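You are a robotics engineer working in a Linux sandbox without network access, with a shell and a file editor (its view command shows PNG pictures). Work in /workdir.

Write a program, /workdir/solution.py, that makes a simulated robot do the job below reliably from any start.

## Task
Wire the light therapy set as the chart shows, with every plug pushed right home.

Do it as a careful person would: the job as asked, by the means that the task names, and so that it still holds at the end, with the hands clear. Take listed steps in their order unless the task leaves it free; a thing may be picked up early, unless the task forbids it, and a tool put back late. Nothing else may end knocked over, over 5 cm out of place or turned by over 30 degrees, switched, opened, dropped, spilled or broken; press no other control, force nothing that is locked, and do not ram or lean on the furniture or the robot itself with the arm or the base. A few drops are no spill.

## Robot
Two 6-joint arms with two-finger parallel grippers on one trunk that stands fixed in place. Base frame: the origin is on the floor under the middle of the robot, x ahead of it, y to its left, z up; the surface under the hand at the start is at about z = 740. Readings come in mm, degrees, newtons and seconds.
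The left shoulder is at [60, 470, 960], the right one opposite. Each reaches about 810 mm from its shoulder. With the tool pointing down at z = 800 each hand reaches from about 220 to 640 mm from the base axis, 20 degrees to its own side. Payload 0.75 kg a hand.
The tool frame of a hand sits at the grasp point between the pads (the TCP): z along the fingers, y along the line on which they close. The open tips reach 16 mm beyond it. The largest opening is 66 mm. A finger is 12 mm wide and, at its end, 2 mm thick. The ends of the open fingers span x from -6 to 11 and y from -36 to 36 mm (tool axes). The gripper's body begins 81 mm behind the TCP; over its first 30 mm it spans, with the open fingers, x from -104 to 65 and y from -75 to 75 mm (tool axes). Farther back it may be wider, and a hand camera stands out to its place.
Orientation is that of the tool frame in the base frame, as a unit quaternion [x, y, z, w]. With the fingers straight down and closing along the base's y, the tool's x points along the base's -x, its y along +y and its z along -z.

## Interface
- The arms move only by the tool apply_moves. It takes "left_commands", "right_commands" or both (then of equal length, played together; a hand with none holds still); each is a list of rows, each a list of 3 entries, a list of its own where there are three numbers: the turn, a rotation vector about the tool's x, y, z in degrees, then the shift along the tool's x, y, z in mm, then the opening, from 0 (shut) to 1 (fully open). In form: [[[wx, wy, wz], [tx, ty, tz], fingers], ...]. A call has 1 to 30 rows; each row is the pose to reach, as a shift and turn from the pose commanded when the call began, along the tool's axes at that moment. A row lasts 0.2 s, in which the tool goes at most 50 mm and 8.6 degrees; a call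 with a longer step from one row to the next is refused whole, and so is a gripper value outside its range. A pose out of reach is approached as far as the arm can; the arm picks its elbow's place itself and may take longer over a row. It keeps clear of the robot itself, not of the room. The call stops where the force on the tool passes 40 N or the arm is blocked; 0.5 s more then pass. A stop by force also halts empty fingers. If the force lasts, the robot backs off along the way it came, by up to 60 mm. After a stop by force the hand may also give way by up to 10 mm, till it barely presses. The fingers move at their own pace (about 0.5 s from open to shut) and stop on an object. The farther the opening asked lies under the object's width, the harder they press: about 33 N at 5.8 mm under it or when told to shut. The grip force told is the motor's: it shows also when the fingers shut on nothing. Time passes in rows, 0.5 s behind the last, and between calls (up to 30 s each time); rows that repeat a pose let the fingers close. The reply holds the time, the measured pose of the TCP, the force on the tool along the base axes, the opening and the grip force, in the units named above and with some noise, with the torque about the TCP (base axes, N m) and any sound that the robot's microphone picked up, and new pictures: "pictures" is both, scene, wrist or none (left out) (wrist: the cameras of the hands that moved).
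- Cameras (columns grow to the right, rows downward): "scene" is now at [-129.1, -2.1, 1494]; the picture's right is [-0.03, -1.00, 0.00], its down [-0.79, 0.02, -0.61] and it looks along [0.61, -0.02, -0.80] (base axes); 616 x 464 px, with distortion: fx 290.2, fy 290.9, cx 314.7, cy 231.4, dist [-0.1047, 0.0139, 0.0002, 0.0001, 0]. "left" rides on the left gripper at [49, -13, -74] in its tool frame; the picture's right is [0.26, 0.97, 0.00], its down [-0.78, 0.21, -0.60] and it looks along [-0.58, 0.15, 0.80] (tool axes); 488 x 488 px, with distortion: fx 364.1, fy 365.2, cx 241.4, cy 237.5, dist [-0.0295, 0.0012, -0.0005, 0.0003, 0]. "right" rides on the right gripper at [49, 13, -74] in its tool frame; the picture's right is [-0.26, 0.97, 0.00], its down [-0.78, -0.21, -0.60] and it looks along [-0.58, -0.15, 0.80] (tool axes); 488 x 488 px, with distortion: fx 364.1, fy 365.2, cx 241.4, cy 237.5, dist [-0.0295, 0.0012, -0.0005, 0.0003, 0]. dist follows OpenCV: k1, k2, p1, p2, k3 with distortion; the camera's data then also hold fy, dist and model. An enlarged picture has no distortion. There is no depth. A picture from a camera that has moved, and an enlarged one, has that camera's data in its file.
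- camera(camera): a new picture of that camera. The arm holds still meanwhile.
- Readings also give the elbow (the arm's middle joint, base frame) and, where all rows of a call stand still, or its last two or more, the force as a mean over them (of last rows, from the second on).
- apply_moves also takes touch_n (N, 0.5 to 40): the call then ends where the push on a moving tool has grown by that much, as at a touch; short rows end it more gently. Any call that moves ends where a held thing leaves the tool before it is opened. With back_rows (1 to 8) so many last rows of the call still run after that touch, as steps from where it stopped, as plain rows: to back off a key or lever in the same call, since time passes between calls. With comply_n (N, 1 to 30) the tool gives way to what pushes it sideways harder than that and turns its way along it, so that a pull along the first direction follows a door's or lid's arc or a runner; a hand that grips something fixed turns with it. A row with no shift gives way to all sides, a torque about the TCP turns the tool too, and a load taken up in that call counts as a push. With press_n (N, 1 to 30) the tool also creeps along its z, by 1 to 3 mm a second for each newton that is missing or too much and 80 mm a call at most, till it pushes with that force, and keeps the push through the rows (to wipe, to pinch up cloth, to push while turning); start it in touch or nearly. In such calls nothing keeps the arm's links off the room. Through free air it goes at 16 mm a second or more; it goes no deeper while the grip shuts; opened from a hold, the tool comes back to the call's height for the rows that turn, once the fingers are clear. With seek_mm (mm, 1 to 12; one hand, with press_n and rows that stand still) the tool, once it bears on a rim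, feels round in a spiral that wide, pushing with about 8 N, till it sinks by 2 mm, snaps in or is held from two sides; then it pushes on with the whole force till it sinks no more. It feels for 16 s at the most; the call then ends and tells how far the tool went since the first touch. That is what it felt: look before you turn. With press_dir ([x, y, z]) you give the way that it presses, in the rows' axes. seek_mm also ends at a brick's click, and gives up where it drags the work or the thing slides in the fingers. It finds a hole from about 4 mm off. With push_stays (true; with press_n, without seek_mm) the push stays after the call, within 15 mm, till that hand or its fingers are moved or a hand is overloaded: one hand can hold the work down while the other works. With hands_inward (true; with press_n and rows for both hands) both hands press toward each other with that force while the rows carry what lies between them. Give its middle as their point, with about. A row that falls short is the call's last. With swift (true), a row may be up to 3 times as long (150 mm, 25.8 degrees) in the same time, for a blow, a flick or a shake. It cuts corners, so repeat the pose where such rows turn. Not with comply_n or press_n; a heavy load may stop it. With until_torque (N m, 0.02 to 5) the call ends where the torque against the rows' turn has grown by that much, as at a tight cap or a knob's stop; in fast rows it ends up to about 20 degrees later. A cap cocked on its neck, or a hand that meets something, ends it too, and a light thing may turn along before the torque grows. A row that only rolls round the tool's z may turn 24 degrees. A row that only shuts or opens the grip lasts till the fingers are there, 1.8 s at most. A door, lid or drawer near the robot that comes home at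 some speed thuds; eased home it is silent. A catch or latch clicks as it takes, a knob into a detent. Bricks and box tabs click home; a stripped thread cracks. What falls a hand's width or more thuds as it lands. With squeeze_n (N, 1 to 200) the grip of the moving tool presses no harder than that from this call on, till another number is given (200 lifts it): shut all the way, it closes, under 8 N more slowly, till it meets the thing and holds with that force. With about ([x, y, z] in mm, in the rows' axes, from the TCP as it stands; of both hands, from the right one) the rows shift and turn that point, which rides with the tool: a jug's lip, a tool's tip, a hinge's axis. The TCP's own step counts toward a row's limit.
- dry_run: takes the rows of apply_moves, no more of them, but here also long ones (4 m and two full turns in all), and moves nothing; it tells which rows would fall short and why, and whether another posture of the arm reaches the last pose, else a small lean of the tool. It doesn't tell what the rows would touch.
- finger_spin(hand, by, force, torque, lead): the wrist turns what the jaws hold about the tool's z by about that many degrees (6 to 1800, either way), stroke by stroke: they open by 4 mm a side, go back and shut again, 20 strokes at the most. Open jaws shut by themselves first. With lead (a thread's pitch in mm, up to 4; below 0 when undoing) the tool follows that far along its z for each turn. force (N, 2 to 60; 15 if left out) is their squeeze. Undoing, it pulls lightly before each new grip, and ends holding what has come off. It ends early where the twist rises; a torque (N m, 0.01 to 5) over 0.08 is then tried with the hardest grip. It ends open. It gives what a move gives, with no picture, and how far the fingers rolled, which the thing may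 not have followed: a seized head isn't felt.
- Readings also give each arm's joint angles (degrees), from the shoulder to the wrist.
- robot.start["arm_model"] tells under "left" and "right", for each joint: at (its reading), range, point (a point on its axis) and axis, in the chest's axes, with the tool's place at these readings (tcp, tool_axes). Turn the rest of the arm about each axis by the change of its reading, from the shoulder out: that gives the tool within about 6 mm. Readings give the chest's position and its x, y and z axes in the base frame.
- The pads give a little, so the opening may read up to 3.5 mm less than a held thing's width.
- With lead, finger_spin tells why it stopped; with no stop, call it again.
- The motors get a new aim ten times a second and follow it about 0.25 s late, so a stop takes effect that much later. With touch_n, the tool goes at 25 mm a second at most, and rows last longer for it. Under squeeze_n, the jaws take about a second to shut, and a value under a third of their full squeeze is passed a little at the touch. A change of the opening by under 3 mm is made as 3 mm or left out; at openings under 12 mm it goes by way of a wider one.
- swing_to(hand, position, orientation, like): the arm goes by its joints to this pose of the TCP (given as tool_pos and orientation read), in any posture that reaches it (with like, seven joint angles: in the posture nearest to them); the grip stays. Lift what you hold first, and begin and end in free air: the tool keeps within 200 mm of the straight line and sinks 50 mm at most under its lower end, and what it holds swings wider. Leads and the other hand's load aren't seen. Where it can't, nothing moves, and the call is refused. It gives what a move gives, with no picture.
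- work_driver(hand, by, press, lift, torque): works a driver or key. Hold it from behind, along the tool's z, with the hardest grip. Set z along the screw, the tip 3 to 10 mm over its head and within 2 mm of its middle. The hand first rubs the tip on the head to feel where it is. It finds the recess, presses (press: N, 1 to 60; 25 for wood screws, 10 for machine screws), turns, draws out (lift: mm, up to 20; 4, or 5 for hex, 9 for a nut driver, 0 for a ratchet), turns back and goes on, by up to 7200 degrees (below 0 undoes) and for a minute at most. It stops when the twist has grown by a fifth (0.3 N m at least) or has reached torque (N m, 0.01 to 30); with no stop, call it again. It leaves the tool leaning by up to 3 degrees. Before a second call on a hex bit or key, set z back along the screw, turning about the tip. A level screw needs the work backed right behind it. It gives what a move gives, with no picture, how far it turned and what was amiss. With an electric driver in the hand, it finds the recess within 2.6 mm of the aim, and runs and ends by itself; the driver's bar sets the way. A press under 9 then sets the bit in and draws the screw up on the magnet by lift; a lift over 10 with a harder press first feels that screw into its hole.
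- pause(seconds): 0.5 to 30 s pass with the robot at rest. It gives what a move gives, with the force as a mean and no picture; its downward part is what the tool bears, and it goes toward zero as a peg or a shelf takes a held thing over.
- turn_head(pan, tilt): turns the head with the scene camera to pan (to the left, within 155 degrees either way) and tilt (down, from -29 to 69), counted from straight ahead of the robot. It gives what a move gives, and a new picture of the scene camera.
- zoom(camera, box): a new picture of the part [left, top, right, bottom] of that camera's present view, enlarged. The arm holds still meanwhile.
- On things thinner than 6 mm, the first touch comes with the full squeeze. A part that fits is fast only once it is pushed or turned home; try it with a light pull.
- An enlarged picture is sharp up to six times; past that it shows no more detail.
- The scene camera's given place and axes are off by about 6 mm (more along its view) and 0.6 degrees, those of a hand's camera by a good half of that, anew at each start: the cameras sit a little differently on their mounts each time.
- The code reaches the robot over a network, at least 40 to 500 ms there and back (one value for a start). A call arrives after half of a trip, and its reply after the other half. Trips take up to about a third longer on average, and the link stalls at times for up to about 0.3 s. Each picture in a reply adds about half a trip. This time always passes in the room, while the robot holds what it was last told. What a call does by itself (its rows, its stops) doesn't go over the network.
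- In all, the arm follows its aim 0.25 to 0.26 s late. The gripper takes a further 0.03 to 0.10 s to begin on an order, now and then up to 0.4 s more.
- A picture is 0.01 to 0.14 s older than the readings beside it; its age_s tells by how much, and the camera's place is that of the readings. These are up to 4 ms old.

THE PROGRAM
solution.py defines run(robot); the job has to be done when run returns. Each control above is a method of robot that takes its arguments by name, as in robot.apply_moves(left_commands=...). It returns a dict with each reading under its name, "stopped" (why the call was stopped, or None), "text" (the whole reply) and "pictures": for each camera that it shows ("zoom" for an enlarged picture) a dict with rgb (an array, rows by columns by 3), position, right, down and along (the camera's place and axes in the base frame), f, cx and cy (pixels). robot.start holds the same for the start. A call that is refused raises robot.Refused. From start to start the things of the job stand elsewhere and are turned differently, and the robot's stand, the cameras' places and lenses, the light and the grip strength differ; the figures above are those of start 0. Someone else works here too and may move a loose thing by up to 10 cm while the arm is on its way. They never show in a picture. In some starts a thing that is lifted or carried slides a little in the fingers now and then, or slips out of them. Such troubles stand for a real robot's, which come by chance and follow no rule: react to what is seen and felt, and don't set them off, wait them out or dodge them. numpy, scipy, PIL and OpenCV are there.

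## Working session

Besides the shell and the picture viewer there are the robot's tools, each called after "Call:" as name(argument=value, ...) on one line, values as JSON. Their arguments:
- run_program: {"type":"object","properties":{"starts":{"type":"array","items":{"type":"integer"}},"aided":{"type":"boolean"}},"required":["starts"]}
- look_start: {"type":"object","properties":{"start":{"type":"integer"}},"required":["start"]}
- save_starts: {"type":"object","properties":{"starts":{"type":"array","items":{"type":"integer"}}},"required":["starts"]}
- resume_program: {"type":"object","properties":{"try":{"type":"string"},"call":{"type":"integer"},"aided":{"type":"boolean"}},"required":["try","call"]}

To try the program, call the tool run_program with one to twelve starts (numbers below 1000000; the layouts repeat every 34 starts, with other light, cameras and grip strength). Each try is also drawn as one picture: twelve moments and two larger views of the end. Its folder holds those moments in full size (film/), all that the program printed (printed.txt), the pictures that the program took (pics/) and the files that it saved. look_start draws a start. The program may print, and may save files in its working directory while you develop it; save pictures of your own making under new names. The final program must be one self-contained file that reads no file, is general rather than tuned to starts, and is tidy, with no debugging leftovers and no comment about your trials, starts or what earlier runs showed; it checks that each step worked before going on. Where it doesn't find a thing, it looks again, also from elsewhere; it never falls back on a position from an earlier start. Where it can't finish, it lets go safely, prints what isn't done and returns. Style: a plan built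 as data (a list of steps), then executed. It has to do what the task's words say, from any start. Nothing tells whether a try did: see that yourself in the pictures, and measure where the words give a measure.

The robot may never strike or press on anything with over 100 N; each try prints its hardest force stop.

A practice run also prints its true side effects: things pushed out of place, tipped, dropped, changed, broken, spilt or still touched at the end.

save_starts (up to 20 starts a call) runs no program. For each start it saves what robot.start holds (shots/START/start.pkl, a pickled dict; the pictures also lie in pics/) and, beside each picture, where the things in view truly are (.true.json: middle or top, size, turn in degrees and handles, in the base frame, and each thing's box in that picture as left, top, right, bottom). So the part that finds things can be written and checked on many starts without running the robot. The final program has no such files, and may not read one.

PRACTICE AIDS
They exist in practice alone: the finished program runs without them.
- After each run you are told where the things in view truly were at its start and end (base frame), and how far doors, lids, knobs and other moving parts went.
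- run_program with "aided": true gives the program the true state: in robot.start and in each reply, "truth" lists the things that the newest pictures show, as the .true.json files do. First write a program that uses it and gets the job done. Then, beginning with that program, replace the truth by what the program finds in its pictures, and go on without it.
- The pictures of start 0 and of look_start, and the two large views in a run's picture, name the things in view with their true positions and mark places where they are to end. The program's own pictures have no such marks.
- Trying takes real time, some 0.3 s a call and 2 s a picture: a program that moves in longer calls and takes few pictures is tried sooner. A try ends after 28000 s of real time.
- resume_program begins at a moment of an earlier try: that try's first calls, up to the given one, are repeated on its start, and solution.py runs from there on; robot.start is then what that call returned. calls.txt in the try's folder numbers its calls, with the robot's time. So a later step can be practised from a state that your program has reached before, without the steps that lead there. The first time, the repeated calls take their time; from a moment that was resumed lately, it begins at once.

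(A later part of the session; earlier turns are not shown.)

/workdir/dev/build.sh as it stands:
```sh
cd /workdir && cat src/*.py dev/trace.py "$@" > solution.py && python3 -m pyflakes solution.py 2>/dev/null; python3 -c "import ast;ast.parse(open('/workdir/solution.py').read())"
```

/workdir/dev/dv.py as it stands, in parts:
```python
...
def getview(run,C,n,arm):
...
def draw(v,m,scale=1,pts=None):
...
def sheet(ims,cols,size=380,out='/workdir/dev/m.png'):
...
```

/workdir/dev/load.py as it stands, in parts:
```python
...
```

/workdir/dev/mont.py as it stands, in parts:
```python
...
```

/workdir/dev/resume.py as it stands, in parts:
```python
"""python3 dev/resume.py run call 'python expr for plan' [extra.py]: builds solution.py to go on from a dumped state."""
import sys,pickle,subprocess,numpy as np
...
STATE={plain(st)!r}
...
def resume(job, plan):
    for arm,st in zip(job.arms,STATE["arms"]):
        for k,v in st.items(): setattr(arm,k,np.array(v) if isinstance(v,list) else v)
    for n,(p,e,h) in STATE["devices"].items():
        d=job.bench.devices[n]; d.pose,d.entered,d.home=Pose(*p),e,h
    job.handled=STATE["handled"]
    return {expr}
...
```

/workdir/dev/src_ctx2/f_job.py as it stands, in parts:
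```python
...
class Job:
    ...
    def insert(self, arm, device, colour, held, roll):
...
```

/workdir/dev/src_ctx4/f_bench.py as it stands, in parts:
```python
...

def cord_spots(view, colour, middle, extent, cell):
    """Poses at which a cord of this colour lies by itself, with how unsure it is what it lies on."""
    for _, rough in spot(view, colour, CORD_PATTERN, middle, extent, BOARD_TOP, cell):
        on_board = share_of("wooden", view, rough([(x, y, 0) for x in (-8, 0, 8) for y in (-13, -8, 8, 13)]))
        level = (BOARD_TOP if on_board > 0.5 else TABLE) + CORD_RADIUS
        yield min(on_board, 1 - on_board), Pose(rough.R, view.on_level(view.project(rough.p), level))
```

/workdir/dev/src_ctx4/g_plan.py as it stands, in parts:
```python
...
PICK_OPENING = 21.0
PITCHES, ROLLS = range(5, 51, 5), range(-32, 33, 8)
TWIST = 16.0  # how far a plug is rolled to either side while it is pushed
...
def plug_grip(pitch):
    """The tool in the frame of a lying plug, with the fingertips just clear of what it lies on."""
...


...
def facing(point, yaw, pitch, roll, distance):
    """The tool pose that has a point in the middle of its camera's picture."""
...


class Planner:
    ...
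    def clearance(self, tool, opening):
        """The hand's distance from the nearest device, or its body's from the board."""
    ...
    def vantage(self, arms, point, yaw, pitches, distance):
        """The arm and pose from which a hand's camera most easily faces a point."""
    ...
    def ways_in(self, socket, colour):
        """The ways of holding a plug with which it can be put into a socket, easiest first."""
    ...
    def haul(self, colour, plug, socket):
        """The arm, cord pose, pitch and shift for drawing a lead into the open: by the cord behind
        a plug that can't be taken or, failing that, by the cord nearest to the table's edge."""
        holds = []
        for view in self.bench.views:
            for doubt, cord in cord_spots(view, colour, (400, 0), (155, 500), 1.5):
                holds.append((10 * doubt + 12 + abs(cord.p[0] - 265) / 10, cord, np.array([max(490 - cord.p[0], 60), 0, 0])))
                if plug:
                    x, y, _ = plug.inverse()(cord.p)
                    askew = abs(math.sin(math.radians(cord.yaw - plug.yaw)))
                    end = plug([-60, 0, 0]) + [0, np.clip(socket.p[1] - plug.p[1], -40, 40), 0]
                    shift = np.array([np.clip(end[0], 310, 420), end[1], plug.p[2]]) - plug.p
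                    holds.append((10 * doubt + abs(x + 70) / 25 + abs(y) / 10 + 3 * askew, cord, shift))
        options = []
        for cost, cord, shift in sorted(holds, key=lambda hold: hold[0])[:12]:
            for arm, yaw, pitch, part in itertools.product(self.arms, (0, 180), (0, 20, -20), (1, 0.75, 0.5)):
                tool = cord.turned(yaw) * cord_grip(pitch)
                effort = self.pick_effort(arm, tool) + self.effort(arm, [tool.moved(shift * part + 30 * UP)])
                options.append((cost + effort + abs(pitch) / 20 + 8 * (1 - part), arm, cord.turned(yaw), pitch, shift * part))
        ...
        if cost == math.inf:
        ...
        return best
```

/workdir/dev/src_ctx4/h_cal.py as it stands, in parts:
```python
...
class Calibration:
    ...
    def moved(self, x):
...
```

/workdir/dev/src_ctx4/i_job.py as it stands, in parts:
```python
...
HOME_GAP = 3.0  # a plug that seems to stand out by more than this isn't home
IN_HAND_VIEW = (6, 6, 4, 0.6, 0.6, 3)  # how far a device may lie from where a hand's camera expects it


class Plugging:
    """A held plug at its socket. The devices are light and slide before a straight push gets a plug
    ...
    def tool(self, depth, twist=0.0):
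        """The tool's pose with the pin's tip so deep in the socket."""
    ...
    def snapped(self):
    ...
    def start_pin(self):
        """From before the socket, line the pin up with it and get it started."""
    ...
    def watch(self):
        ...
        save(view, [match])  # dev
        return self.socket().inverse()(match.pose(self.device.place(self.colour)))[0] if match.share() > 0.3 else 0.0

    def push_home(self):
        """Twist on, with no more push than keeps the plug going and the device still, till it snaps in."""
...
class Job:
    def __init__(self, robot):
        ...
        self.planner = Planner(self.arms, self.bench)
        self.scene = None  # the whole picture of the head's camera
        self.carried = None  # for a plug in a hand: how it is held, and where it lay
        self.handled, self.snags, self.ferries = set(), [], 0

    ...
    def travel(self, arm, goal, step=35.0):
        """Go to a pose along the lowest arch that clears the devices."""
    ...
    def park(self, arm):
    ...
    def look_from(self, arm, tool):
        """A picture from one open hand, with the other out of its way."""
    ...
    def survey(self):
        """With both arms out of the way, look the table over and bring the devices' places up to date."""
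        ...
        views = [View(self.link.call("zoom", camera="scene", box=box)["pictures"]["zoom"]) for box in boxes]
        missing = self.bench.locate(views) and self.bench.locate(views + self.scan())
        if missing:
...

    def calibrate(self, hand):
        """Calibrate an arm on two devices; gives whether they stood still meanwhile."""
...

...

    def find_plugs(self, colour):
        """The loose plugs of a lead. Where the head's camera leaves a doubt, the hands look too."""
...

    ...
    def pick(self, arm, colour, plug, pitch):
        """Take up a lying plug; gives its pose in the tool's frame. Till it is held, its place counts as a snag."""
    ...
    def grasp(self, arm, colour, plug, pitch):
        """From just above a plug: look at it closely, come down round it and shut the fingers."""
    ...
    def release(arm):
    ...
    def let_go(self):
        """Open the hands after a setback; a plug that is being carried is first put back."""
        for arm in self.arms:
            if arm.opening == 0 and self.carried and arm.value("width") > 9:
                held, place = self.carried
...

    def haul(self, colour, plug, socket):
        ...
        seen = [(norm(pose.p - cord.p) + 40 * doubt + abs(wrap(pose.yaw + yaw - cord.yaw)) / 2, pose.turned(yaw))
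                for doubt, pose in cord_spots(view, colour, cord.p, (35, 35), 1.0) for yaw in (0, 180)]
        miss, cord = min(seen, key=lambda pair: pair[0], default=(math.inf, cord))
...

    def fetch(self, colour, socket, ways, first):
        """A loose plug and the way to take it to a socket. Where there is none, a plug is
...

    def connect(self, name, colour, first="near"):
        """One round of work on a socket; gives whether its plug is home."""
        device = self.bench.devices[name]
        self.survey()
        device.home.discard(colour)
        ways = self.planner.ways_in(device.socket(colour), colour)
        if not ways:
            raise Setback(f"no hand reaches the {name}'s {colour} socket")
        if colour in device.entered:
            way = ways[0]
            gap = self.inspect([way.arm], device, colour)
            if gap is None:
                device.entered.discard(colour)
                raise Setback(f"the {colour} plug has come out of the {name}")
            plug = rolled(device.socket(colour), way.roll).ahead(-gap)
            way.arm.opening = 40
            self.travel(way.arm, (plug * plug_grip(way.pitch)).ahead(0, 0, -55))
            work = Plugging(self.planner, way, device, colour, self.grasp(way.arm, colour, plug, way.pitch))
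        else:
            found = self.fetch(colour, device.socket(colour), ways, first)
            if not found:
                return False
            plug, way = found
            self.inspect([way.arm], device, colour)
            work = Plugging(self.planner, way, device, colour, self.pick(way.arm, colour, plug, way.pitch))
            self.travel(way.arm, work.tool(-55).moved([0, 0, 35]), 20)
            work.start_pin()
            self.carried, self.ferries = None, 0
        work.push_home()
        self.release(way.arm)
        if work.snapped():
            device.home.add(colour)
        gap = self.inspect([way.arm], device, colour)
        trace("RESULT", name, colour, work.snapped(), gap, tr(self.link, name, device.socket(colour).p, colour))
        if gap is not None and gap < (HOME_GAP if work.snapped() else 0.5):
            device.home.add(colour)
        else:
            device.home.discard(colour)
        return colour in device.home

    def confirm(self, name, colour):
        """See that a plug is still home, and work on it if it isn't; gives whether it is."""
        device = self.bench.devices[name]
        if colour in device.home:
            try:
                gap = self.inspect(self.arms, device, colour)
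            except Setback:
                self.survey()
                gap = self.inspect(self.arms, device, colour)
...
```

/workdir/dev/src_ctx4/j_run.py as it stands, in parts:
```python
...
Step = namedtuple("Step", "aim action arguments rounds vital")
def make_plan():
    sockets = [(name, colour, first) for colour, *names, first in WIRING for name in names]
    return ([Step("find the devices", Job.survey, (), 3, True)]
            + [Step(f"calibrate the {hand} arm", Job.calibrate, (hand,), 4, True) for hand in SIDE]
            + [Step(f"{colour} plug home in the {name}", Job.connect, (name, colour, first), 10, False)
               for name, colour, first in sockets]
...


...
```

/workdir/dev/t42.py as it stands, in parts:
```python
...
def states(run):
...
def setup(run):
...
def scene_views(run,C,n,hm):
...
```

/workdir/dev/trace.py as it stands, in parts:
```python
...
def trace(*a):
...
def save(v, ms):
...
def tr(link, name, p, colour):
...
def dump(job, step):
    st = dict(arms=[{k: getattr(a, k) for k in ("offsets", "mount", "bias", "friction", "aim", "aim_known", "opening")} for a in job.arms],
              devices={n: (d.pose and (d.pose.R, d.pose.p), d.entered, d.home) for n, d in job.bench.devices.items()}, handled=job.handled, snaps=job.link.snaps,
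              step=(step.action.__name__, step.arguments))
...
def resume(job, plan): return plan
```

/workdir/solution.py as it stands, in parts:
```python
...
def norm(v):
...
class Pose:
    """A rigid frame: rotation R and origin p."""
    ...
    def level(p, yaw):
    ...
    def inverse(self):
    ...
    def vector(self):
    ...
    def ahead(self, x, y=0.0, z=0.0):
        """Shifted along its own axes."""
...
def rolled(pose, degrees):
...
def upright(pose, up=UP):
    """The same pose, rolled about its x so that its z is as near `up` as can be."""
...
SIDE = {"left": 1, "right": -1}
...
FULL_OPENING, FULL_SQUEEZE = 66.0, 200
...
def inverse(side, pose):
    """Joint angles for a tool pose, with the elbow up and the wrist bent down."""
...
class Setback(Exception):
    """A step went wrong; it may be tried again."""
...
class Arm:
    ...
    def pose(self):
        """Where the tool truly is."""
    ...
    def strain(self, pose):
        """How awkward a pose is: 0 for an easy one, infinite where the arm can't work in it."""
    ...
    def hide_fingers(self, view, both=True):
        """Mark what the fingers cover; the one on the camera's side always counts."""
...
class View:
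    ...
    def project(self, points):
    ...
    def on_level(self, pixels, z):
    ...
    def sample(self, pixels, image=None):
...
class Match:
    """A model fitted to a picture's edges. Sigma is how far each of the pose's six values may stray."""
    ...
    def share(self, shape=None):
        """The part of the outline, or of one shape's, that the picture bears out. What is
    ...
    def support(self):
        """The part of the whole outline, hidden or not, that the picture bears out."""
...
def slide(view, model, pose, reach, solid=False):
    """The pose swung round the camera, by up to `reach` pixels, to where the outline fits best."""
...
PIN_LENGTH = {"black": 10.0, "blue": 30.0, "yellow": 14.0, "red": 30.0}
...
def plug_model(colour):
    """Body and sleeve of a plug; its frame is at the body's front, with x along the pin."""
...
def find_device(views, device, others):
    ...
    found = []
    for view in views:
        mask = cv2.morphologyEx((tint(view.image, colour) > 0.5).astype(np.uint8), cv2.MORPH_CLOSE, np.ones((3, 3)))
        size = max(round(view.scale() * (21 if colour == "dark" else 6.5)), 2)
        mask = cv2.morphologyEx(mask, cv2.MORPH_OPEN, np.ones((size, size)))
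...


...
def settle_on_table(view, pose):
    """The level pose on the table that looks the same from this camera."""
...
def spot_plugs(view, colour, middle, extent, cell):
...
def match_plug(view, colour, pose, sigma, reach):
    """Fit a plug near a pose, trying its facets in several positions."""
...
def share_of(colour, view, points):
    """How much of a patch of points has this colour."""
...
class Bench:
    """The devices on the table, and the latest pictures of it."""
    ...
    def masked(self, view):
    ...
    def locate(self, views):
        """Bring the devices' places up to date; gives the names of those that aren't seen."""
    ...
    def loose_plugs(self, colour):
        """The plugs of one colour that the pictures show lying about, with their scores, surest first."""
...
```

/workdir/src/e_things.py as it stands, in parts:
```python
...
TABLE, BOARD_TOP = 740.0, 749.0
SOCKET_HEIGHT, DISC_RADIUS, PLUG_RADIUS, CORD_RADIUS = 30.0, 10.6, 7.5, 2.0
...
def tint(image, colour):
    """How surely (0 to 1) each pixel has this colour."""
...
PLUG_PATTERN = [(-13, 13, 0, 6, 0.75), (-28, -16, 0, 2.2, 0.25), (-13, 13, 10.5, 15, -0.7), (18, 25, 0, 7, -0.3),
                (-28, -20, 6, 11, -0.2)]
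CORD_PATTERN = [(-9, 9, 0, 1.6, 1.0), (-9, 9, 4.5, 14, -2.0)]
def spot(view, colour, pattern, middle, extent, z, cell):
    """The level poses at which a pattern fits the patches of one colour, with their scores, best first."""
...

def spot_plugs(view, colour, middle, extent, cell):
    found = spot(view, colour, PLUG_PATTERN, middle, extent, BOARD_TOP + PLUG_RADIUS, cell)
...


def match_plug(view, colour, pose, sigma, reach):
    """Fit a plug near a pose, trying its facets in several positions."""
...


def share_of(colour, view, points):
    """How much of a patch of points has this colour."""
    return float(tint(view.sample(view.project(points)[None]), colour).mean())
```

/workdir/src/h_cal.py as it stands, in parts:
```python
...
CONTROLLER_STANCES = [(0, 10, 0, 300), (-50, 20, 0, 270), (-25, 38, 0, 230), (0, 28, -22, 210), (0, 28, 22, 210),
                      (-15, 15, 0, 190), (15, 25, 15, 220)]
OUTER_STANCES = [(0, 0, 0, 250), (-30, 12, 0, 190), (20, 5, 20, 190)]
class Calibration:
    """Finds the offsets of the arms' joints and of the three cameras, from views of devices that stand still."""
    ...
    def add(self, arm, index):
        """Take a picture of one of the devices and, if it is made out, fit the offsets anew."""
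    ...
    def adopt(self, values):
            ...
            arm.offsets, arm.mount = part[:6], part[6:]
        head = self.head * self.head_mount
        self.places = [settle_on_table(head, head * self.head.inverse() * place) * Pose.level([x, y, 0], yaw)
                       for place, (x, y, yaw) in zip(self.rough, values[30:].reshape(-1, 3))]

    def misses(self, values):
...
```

View /workdir/dev/m.png

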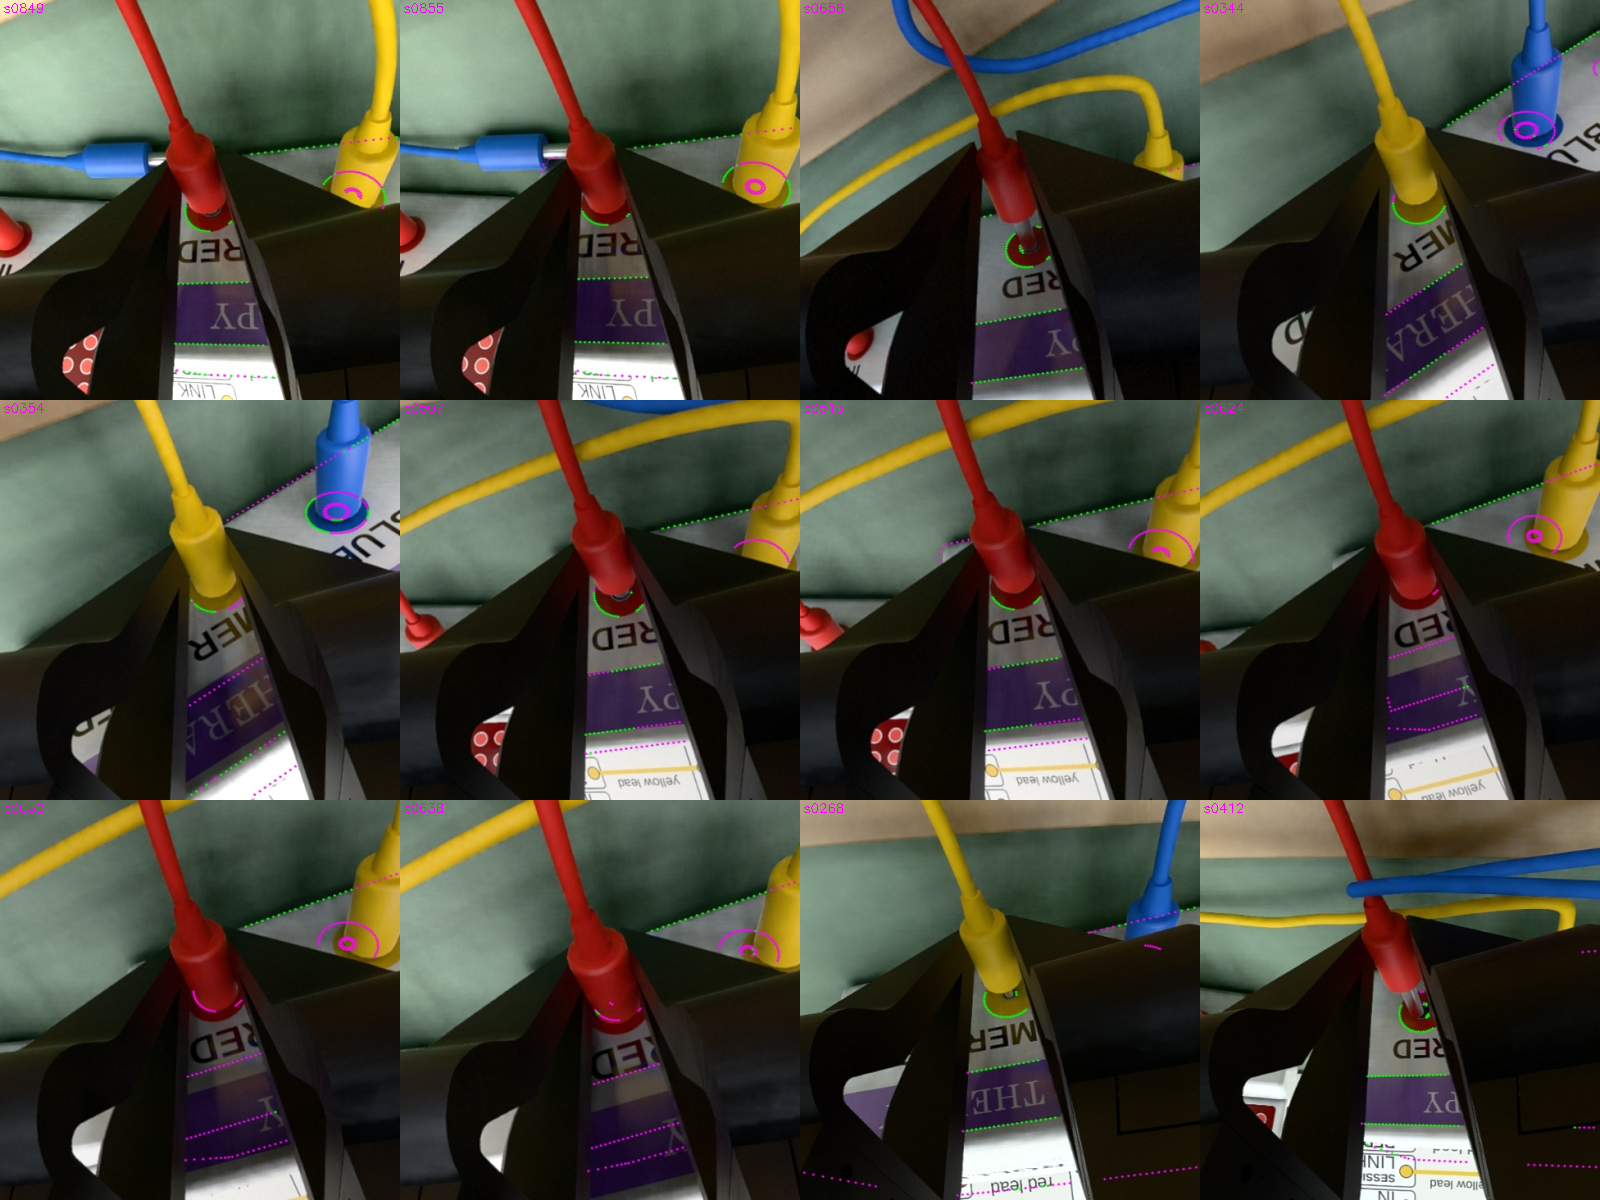

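```bash
cd /workdir && python3 - <<'E'
def sub(f,a,b):
    s=open(f).read(); assert s.count(a)==1,(f,a,s.count(a)); open(f,'w').write(s.replace(a,b))
def between(f,a,b,new):
    s=open(f).read(); i=s.index(a); j=s.index(b,i); open(f,'w').write(s[:i]+new+s[j:])
J='src/i_job.py'
sub(J,"IN_HAND_VIEW = (6, 6, 4, 0.6, 0.6, 3)  # how far a device may lie from where a hand's camera expects it\n",
"IN_HAND_VIEW = (4, 4, 2, 0.5, 0.5, 1.5)  # how far a device may lie from where a hand's camera expects it\nSIDE_VIEWS = (0, -20, 20)  # the directions from which a socket is looked at, one after another\n")
sub(J,"if match.share() > 0.3 else 0.0","if match.share() > 0.2 else 0.0")
sub(J,"""        self.scene = None  # the whole picture of the head's camera
""","""        self.scene, self.head_mount = None, Pose()  # the whole picture of the head's camera, and that camera's offset
""")
sub(J,"self.handled, self.snags, self.ferries = set(), [], 0","self.handled, self.snags, self.ferries, self.setbacks = set(), [], 0, 0")
sub(J,"""        missing = self.bench.locate(views) and""","""        for view in views:
            view.camera = view.camera * self.head_mount
        missing = self.bench.locate(views) and""")
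between(J,"    def calibrate(self, hand):","    def find_plugs",'''    def calibrate(self):
        """Calibrate each arm on the controller and on the device at its end of the table, and
        the head's camera on all three; gives whether they stood still meanwhile."""
        self.survey()
        devices = [self.bench.devices[name] for name in ("controller", "power pack", "timer")]
        calibration = Calibration(self.arms, self.scene.camera, devices)
        for arm, outer in zip(self.arms, (1, 2)):
            for index, stances in ((0, CONTROLLER_STANCES), (outer, OUTER_STANCES)):
                for yaw, pitch, roll, distance in stances:
                    place = calibration.places[index]
                    target = place([0, 0 if index else 30 * arm.side, 45])
                    tools = [facing(target, place.yaw + (yaw - more) * arm.side, pitch + more / 3, roll * arm.side, distance)
                             for more in (0, 15, 30, -15)]
                    tools = [tool for tool in tools if arm.strain(tool) < 4 and self.planner.clearance(tool, FULL_OPENING) > 25]
                    if tools:
                        self.travel(arm, tools[0])
                        calibration.add(arm, index)
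            self.park(arm)
        self.survey()
        if min(map(len, calibration.sights.values())) < 4 or any(
                norm((place.inverse() * device.pose).vector()) > 4 for place, device in zip(calibration.rough, devices)):
            return False
        self.head_mount = calibration.head_mount
        for device in self.bench.devices.values():
            device.pose = calibration.corrected(device.pose)
        return True

    def inspect(self, arms, device, colour, attempt=0):
        """Look at a socket from close by with an empty hand and note just where its device stands; gives the picture."""
        socket, aside = device.socket(colour), SIDE_VIEWS[(self.setbacks + attempt) % len(SIDE_VIEWS)]
        pitches = (-15, -5, 5, 15, 25) if colour in device.entered else (15, 25, 5, 35)
        view = self.look_from(*self.planner.vantage(arms, socket.p, socket.yaw + aside, pitches, 190))
        starts = device.pose, settle_on_table(view.camera, slide(view, device.model, device.pose, 25))
        match = max((Match(view, device.model, start, IN_HAND_VIEW, (12, 8, 5, 3, 2, 2), prior=device.pose) for start in starts),
                    key=Match.support)
        trace("inspect", device.name, round(match.share(), 2), (device.pose.inverse() * match.pose).vector(), match.pose.p)
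        if match.share() < 0.38:
            save(view, [match])  # dev
            raise Setback(f"the {device.name} is not where it was")
        device.pose = match.pose
        return view

    def stand_out(self, arms, device, colour):
        """How far the plug in a socket stands out; infinite if none is seen in it. A plug
        that doesn't seem to be home is looked at from other sides too."""
        gaps = [math.inf]
        for attempt in range(len(SIDE_VIEWS)):
            view, socket = self.inspect(arms, device, colour, attempt), device.socket(colour)
            fit = max((Match(view, plug_model(colour), socket.ahead(-gap), (3, 1, 1, 0.1, 3, 2), (6, 4, 3, 2, 2), solid=True)
                       for gap in np.arange(0, PIN_LENGTH[colour], 3.0)), key=lambda match: match.agree.sum())
            filled = share_of(colour, view, fit.pose([(x, y, 0) for x in range(-34, -10, 2) for y in (-2, 0, 2)]))
            trace("  gap", round(fit.share(), 2), round(filled, 2), (socket.inverse() * fit.pose).vector())
            save(view, [fit])  # dev
            if fit.share() > 0.25 and fit.share() + filled > 0.8:
                gaps.append(-socket.inverse()(fit.pose.p)[0])
            if gaps[-1] < HOME_GAP:
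                break
        return min(gaps)

''')
between(J,"    def connect(self","\n\n@@@" if False else "        work.push_home()",'''    def connect(self, name, colour, first="near"):
        """One round of work on a socket; gives whether its plug is home."""
        device = self.bench.devices[name]
        self.survey()
        if colour in device.home and self.stand_out(self.arms, device, colour) < HOME_GAP:
            return True
        device.home.discard(colour)
        ways = self.planner.ways_in(device.socket(colour), colour)
        if not ways:
            raise Setback(f"no hand reaches the {name}'s {colour} socket")
        if colour in device.entered:
            way = ways[0]
            gap = self.stand_out([way.arm], device, colour)
            if gap == math.inf:
                device.entered.discard(colour)
                raise Setback(f"the {colour} plug has come out of the {name}")
            plug = rolled(device.socket(colour), way.roll).ahead(-gap)
            way.arm.opening = 40
            self.travel(way.arm, (plug * plug_grip(way.pitch)).ahead(0, 0, -55))
            work = Plugging(self.planner, way, device, colour, self.grasp(way.arm, colour, plug, way.pitch))
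        else:
            found = self.fetch(colour, device.socket(colour), ways, first)
            if not found:
                return False
            plug, way = found
            self.inspect([way.arm], device, colour)
            work = Plugging(self.planner, way, device, colour, self.pick(way.arm, colour, plug, way.pitch))
            self.travel(way.arm, work.tool(-55).moved([0, 0, 35]), 20)
            work.start_pin()
            self.carried, self.ferries = None, 0
''')
s=open(J).read()
s=s[:s.index("        work.push_home()")]+'''        work.push_home()
        if work.snapped():
            device.home.add(colour)
        self.release(way.arm)
        gap = self.stand_out([way.arm], device, colour)
        trace("RESULT", name, colour, work.snapped(), gap, tr(self.link, name, device.socket(colour).p, colour))
        if gap < (HOME_GAP if work.snapped() else 0.5):
            device.home.add(colour)
        else:
            device.home.discard(colour)
        return colour in device.home

    def confirm(self, name, colour):
        """See that a plug is still home, and work on it if it isn't; gives whether it is."""
        device = self.bench.devices[name]
        with contextlib.suppress(Setback):
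            if colour in device.home and self.stand_out(self.arms, device, colour) < HOME_GAP:
                return True
        return self.connect(name, colour)
'''
s=s.replace('''        """Open the hands after a setback; a plug that is being carried is first put back."""
''','''        """Open the hands after a setback; a plug that is being carried is first put back."""
        self.setbacks += 1
''')
open(J,'w').write(s)
sub('src/h_cal.py','''        head = self.head * self.head_mount
        self.places = [settle_on_table(head, head * self.head.inverse() * place) * Pose.level([x, y, 0], yaw)
                       for place, (x, y, yaw) in zip(self.rough, values[30:].reshape(-1, 3))]
''','''        self.places = [self.corrected(place) * Pose.level([x, y, 0], yaw)
                       for place, (x, y, yaw) in zip(self.rough, values[30:].reshape(-1, 3))]

    def corrected(self, place):
        """Where a thing stands that the head's camera, taken as it is read, showed at this place."""
        head = self.head * self.head_mount
        return settle_on_table(head, head * self.head.inverse() * place)
''')
sub('src/j_run.py','''    return ([Step("find the devices", Job.survey, (), 3, True)]
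            + [Step(f"calibrate the {hand} arm", Job.calibrate, (hand,), 4, True) for hand in SIDE]
''','''    return ([Step("find the devices", Job.survey, (), 3, True), Step("calibrate the arms", Job.calibrate, (), 4, True)]
''')
sub('src/g_plan.py','PITCHES, ROLLS = range(5, 51, 5)','PITCHES, ROLLS = range(5, 41, 5)')
sub('dev/trace.py','handled=job.handled,','handled=job.handled, head=(job.head_mount.R, job.head_mount.p),')
sub('dev/resume.py','''    job.handled=STATE["handled"]''','''    job.handled=STATE["handled"]; job.head_mount=Pose(*STATE["head"])''')
E
sh dev/build.sh; python3 dev/names.py solution.py
cat > dev/t46.py <<'E'
"""hover views of run 018 again"""
import sys; sys.path.insert(0,'/workdir/dev')
from t42 import *
R=[]
for run in sys.argv[2:]:
    C,A,hm=setup(run); S=states(run); bench=Bench(); lastz=None
    L=open(f'runs/{run}/trace.txt').read().split('\n'); n=0; done=[]
    for i,l in enumerate(L):
        if l.startswith('STEP'):
            n=int(l.split()[-2]); arg=re.findall(r"'([\w ]+)'",l); st=S[n]
            for k,d in bench.devices.items(): d.entered,d.home=set(st['devices'][k][1]),set(st['devices'][k][2])
        m=re.match(r'\s+leads (\d+)',l)
        if m: n=int(m[1])
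        if l.startswith('hover'):
            k=n+1; colour=arg[1]; arm=A[C[k][1]['camera']]
            z,vs=scene_views(run,C,k,hm)
            T=[np.array(t['centre']) for t in C[z][2]['truth']+C[z-1][2]['truth']+C[z-2][2]['truth'] if t['name']==colour+' plug']
            view=arm.hide_fingers(getview(run,C,k,arm)); aim=view.tool([0,0,65])
            t=min(T,key=lambda t:norm(t-aim))
            if any(norm(t-q)<3 and norm(aim-a)<8 for q,a in done): continue
            done.append((t,aim))
            if z!=lastz: bench.locate(vs); lastz=z
            bench.views=[bench.masked(v) for v in vs]
            cands=bench.loose_plugs(colour)
            if not cands: R.append((run,k,colour,None)); continue
            sc,plug=min(cands,key=lambda c:norm(c[1].p-aim))
            bench.masked(view)
            guesses = [pose for _, pose in spot_plugs(view, colour, plug.p, (55, 55), 1.0)[:3]] + [plug]
            matches = [match_plug(view, colour, pose, (8, 8, 6, 8, 3, 12), 15) for pose in guesses]
            m = max(matches, key=lambda m: m.support() + m.share(0) - norm(m.pose.p - plug.p) / 100)
            c=m.pose([(PIN_LENGTH[colour]-38)/2,0,0])
            R.append((run,k,colour,sc,m.share(0),(plug.inverse()*upright(m.pose)).vector(),min(norm(c-t) for t in T),norm(plug.p-aim),draw(view,m,pts=[view.project(plug([-14,0,0]))])))
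pickle.dump(R,open(sys.argv[1],'wb'))
E
(OMP_NUM_THREADS=1 python3 dev/t46.py /tmp/a.pkl 018_start{3,5,8,9,13,16} > /tmp/a.txt 2>&1 &
OMP_NUM_THREADS=1 python3 dev/t46.py /tmp/b.pkl 018_start{18,20,23,25,28,33} > /tmp/b.txt 2>&1; wait); cat /tmp/a.txt /tmp/b.txt
```

```text
undefined set()
unused {'run'} set()
foreign attrs ['Refused', 'T', '__name__', '_replace', 'action', 'all', 'any', 'append', 'argmax', 'arguments', 'as_matrix', 'as_quat', 'as_rotvec', 'astype', 'cholesky', 'clear', 'copy', 'discard', 'from_matrix', 'from_quat', 'get', 'inv', 'items', 'join', 'max', 'mean', 'min', 'pitch', 'product', 'ravel', 'reshape', 'round', 'rounds', 'split', 'splitlines', 'start', 'startswith', 'sum', 'suppress', 'svd', 'tolist', 'update', 'vital', 'x']
```

```bash
cd /workdir && cat > dev/t47.py <<'E'
import sys; sys.path.insert(0,'/workdir/dev')
from dv import *
R=pickle.load(open('/tmp/a.pkl','rb'))+pickle.load(open('/tmp/b.pkl','rb'))
print(len(R),[x for x in R if x[3] is None])
R=[x for x in R if x[3] is not None]
bad=[x for x in R if x[4]<.65 or x[6]>11 or norm(x[5][:3])>6 or abs(x[5][5])>8]
for x in bad: print(x[:3],round(x[3],2),round(x[4],2),x[5],round(x[6]),round(x[7]))
good=np.array([x[5] for x in R if not any(x is b for b in bad)]); print(len(good),good.mean(0),good.std(0))
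sheet([x[8] for x in bad[:20]],5,380)
E
python3 dev/t47.py
```

```text
155 []
('018_start3', 246, 'blue') 1.24 0.92 [ 7.28  5.66 -9.83 -0.    1.37  0.16] 6 13
('018_start3', 355, 'yellow') 1.17 0.91 [ 6.77 -1.05 -1.38  0.    0.11 -2.98] 5 26
('018_start5', 87, 'black') 0.85 0.98 [ 1.11  6.51 -0.55  0.09 -1.29  7.72] 5 29
('018_start13', 867, 'blue') 0.98 0.96 [12.19 -4.97 -8.86 -0.02  0.39  5.1 ] 6 22
('018_start16', 229, 'blue') 1.19 0.94 [  8.41   1.18 -10.67  -0.     0.79   0.6 ] 8 19
('018_start18', 288, 'yellow') 1.0 0.8 [ -50.44   -3.88   -8.6     4.39    0.6  -164.26] 11 13
('018_start18', 341, 'yellow') 1.21 0.71 [ 4.56 -4.43 -4.34 -0.   -0.09 -2.8 ] 8 39
('018_start18', 407, 'red') 1.26 0.94 [ 2.98  1.8  -1.04  0.   -0.01  1.33] 11 36
('018_start20', 1146, 'blue') 1.22 0.96 [-0.64 -2.2  -9.98  0.    0.33 -1.33] 3 19
('018_start23', 443, 'blue') 1.21 0.88 [  9.19  -0.71 -10.63   0.02   2.07  -1.18] 5 19
('018_start25', 212, 'blue') 1.16 0.74 [  6.23   1.74 -11.24  -0.02   2.05   1.28] 10 36
144 [ 2.64  0.02 -1.3   0.   -0.36  0.1 ] [1.23 1.05 0.77 0.01 0.46 1.3 ]
```

View /workdir/dev/m.png

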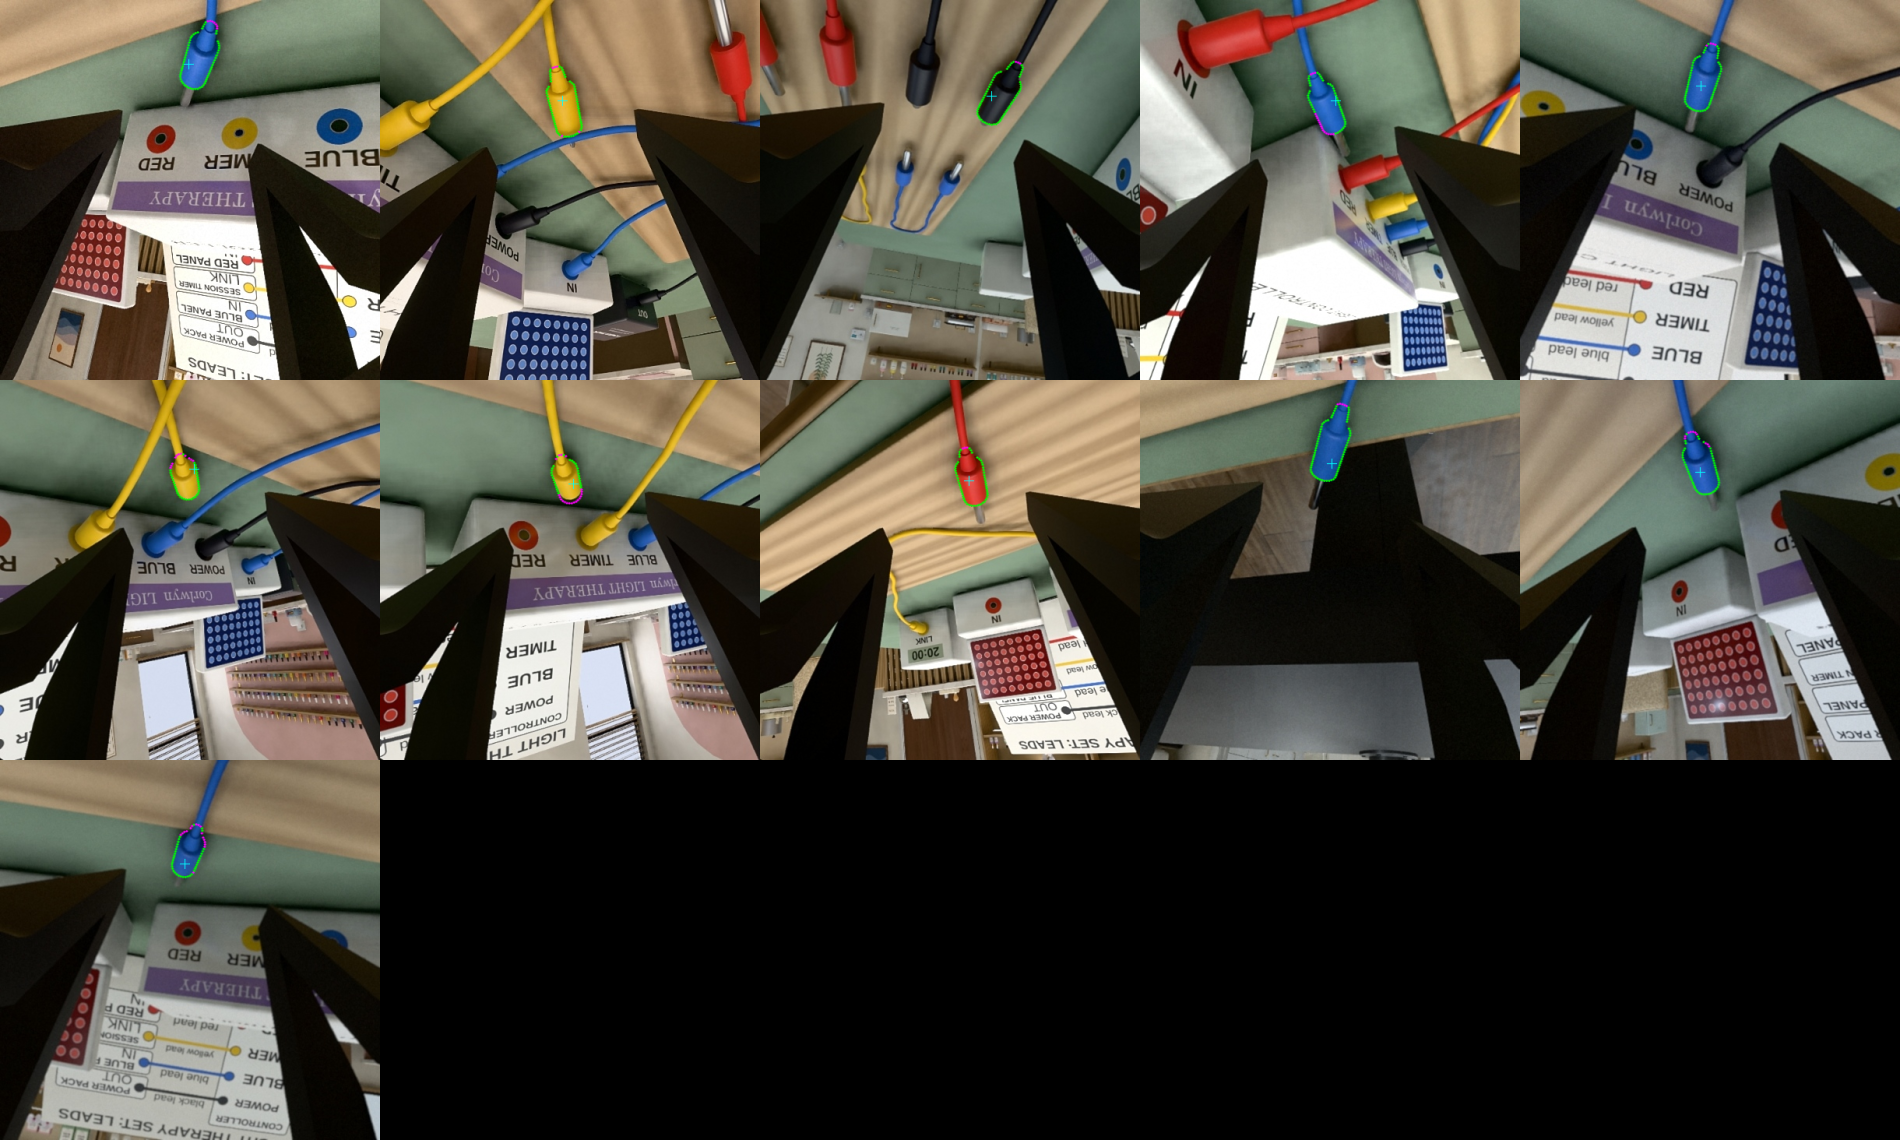

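```bash
cd /workdir && python3 - <<'E'
def sub(f,a,b):
    s=open(f).read(); assert s.count(a)==1,(f,a,s.count(a)); open(f,'w').write(s.replace(a,b))
def between(f,a,b,new):
    s=open(f).read(); i=s.index(a); j=s.index(b,i) if b else len(s); open(f,'w').write(s[:i]+new+s[j:])
E_='src/e_things.py'
between(E_,'def spot_plugs','def match_plug','''def share_of(colour, view, points):
    """How much of a patch of points has this colour."""
    return float(tint(view.sample(view.project(points)[None]), colour).mean())


def grounded(view, pose, radius):
    """A round thing seen at this pose, set on the board or on the table, with the doubt as to which it lies on."""
    beside = [(x, side * (radius + y), -radius) for x in (-8, 0, 8) for y in (6, 11) for side in (1, -1)]
    on_board = share_of("wooden", view, pose(beside))
    level = (BOARD_TOP if on_board > 0.5 else TABLE) + radius
    return Pose(pose.R, view.on_level(view.project(pose.p), level)), min(on_board, 1 - on_board)


def spot_plugs(view, colour, middle, extent, cell):
    found = spot(view, colour, PLUG_PATTERN, middle, extent, BOARD_TOP + PLUG_RADIUS, cell)
    return [(score, grounded(view, pose, PLUG_RADIUS)[0].ahead(14)) for score, pose in found[:6]]


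def spot_cords(view, colour, middle, extent, cell):
    return [grounded(view, pose, CORD_RADIUS) for _, pose in spot(view, colour, CORD_PATTERN, middle, extent, BOARD_TOP, cell)]


''')
s=open(E_).read(); i=s.rindex('\n\ndef share_of'); open(E_,'w').write(s[:i])
s=open('src/f_bench.py').read(); open('src/f_bench.py','w').write(s[:s.index('\n\ndef cord_spots')])
sub('src/g_plan.py','for doubt, cord in cord_spots(','for cord, doubt in spot_cords(')
sub('src/i_job.py','for doubt, pose in cord_spots(','for pose, doubt in spot_cords(')
E
sh dev/build.sh; python3 dev/names.py solution.py | head -2
python3 - <<'E'
import glob,re,numpy as np
np.set_printoptions(suppress=True,precision=1,linewidth=200)
A=[];B=[]
for d in sorted(glob.glob('/workdir/runs/018*')):
    k=0
    for l in open(d+'/trace.txt'):
        if l.startswith('STEP'): k=0; st=l.split()[2:-1]
        if l.startswith('sight plug'):
            v=[float(x) for x in l.split('[')[1].strip(']\n').split()]; (A if k==0 else B).append((d[-7:],st,np.array(v))); k+=1
for X in (A,B):
    V=np.array([x[2] for x in X]); print(len(V),np.median(V,0),V.std(0))
    for x in X:
        if (abs(x[2]-np.median(V,0))>[3,1,1.5,9,3,2]).any(): print(x)
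E
grep -h "^shut" runs/018*/trace.txt | awk '{print $2}' | sort | uniq -c; sed -n 1,40p runs/018_start13/printed.txt | cut -c1-200 | tail -5
```

```text
undefined set()
unused {'run'} set()
93 [0.5 0.1 0.1 0.  0.  0. ] [1.6 0.3 0.6 0.  1.4 0.5]
('start13', ["('controller',", "'black',", "'far')", '95'], array([ 2.1, -1.5,  3.5, -0. , -2.4,  0.4]))
('start13', ["('controller',", "'black',", "'far')", '122'], array([ 0.1, -0.1,  1.6,  0. , -4. , -0.5]))
('start13', ["('controller',", "'yellow',", "'near')", '612'], array([3.7, 0.2, 0.2, 0. , 1. , 0.4]))
('start13', ["('red", "panel',", "'red',", "'near')", '714'], array([ 0.6, -0. ,  0.9,  0. , -4.1, -0.4]))
('start16', ["('controller',", "'red',", "'near')", '487'], array([9.8, 1. , 0.1, 0. , 0.1, 2.1]))
('start23', ["('controller',", "'red',", "'near')", '626'], array([10.8, -0.4,  2.6, -0. , -8.3,  0.6]))
('start33', ["('controller',", "'red',", "'near')", '468'], array([ 0.2, -0.2,  1.8,  0. , -6.4, -0.3]))
('_start8', ["('controller',", "'red',", "'near')", '385'], array([ 4.1,  0. ,  0.3, -0. ,  0.5, -0.5]))
('_start9', ["('red", "panel',", "'red',", "'near')", '476'], array([ 0.1,  0. ,  1. ,  0. , -3.2, -0.2]))
94 [ 0.  0.  0.  0. -0.  0.] [0.2 0.2 0.5 0.  0.8 0.2]
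('start23', ["('controller',", "'red',", "'near')", '626'], array([-0.6,  1.5,  5.2, -0.2, -7.6,  2.3]))
      2 13.2
     13 13.3
     28 13.4
     38 13.5
     27 13.6
      7 13.7
      5 13.8
blue plug home in the blue panel: the blue cord can't be taken where it seemed to lie
blue plug home in the blue panel: the blue plug lies out of this grip's reach
blue plug home in the blue panel: the blue plug lies out of this grip's reach
blue plug home in the blue panel: the right arm was stopped: stopped in row 4 (right hand): the held thing left the tool; the commanded pose is now the measured one
Not done: blue plug home in the blue panel
```

```bash
cd /workdir && for p in "16 487" "23 626"; do set -- $p; echo "== $p"; awk -v n=$2 '/^STEP/{on=($(NF-1)==n)} on' runs/018_start$1/trace.txt | grep -v -E "leads|survey|candidate" | cut -c1-150 | head -24; done; python3 dev/mont.py dev/m.png 4 400 $(ls runs/018_start16/s0*.jpg | awk -F's0' '$NF+0>487 && $NF+0<515' | head -4) $(ls runs/018_start23/s0*.jpg | awk -F's0' '$NF+0>626 && $NF+0<660'| head -4)
```

```text
== 16 487
STEP connect ('controller', 'red', 'near') 487 831.6
way 3.6 left 25 -16 [385.27 114.13 756.5 ] -12.95 least 2.03
inspect controller 0.83 [-2.35 -2.2  -0.92 -0.17 -0.09  1.33] [511.72  50.36 739.08]
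hover [0.97, 0.85, 0.52, 0.97] [0.92, 0.74, 0.51, 0.92] [381.82 110.03 755.25] [-2.44 -4.78 -1.25 -0.02 -1.07 -1.81]
close 0.93 [380.13 110.45 757.04] [-1.71 -0.02  1.82 -0.    0.93  0.1 ]
  [s0497]
down -8.84 [-0.61 -0.42  0.13] [-3.8, 4.3, 3.8]
shut 13.7 [ 1.96  0.   -0.26]
sight plug 0.7 0.48 [9.75 0.97 0.11 0.   0.08 2.12]
sight socket [0.86, 0.83, 0.93] [0.33 0.88 0.16]
  [s0505]
sight plug 0.69 0.6 [-0.06  0.    0.02 -0.   -0.07 -0.03]
sight socket [0.96, 0.61, 0.89] [-0.11  0.09  0.31]
  [s0508]
#509 at -13 tip [-12.14  -0.73   0.33] tilt [-0.02 -0.14] F [-8.  8.  3.] [('red plug', [454, -24, 770]), ('light cont', [570, 40, 782])]
#510 at -8 tip [-8.44 -0.98  1.08] tilt [-0.23  0.49] F [-8.  9.  3.] [('red plug', [458, -25, 771]), ('light cont', [570, 40, 782])]
#511 at -4 tip [-3.39  0.94  0.43] tilt [-0.08  0.38] F [-8. 10.  3.] [('red plug', [463, -24, 770]), ('light cont', [570, 40, 782])]
#512 poke tip [ 1.52 -0.43  0.12] tilt [-0.05  0.35] F [-8.  9.  3.] [('red plug', [468, -26, 770]), ('light cont', [570, 40, 782])]
#513 F=2.0 16 -12 tip [7.59 2.31 2.19] tilt [0.32 0.29] F [-7.  9.  2.] [('red plug', [475, -25, 771]), ('light cont', [570, 40, 782])]
watch 0.25 [-0.2  -0.43 -0.19  0.01 -0.04  0.01]
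  [s0514]
#515 F=4.0 16 -14 tip [12.56  1.27  0.56] tilt [0.45 0.11] F [-9.  8.  2.] [('red plug', [479, -26, 771]), ('light cont', [570, 40, 782])]
#516 F=3.5 16 -14 tip [15.29 -0.13 -0.16] tilt [ 0.23 -0.11] F [-10.   9.   1.] [('red plug', [482, -26, 770]), ('light cont', [570, 40, 782])]
#517 F=3.5 16 -14 tip [18.16 -0.   -0.  ] tilt [0.2  0.24] F [-8.  7. -0.] [('red plug', [484, -27, 770]), ('light cont', [570, 40, 782])]
== 23 626
STEP connect ('controller', 'red', 'near') 626 959.2
way 0.75 right 20 0 [380.28 -16.1  756.5 ] 62.26 least 0.74
inspect controller 0.86 [-3.73 -6.31 -0.43 -0.28 -0.1  -0.99] [ 533.68 -106.71  739.57]
hover [0.81, 0.82, 0.69, 0.81] [0.8, 0.81, 0.59, 0.8] [377.95 -18.79 755.12] [-3.46  0.81 -1.38  0.   -1.06  0.38]
close 0.83 [376.95 -20.06 756.81] [-1.56  0.3   1.72  0.    0.9  -0.02]
  [s0637]
down -9.92 [1.6  1.22 4.02] [-6.5, -7.9, 7.6]
down -3.14 [1.52 1.13 3.94] [-3.6, -7.2, 6.1]
down -3.12 [1.64 1.16 3.62] [-4.8, -5.9, 7.3]
shut 13.6 [3.07 0.   2.38]
sight plug 0.42 0.63 [10.79 -0.37  2.63 -0.04 -8.26  0.61]
sight socket [0.91, 0.05, 0.32] [0.33 0.04 0.23]
  [s0647]
sight plug 0.74 0.74 [-0.63  1.52  5.18 -0.23 -7.64  2.3 ]
sight socket [0.96, 0.85, 0.81] [ 0.11 -0.1  -0.39]
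  [s0650]
#651 at -13 tip [-13.06  -1.18  -0.63] tilt [-0.06 -0.25] F [-7. -7.  3.] [('red plug', [467, -162, 769]), ('light cont', [588, -109, 782])]
#652 at -8 tip [-8.73 -0.67 -0.93] tilt [ 0.39 -0.2 ] F [-7. -8.  1.] [('red plug', [471, -163, 769]), ('light cont', [588, -109, 782])]
#653 at -4 tip [-3.17 -0.15 -0.2 ] tilt [ 0.01 -0.07] F [-7. -7.  2.] [('red plug', [477, -164, 769]), ('light cont', [588, -109, 782])]
#654 poke tip [ 1.85  0.37 -0.22] tilt [-0.    0.13] F [-7. -8.  2.] [('red plug', [482, -164, 769]), ('light cont', [588, -109, 782])]
#655 F=2.0 16 -16 tip [7.82 0.76 1.43] tilt [-0.39  0.58] F [ 6. 10. -5.] [('red plug', [487, -166, 770]), ('light cont', [588, -109, 782])]
watch 0.22 [ 0.04  0.11  0.13  0.   -0.    0.08]
  [s0656]
#657 F=4.0 16 -16 tip [14.4   0.75  1.47] tilt [0.06 0.77] F [ 6. 12. -5.] [('red plug', [493, -167, 770]), ('light cont', [588, -109, 782])]
```

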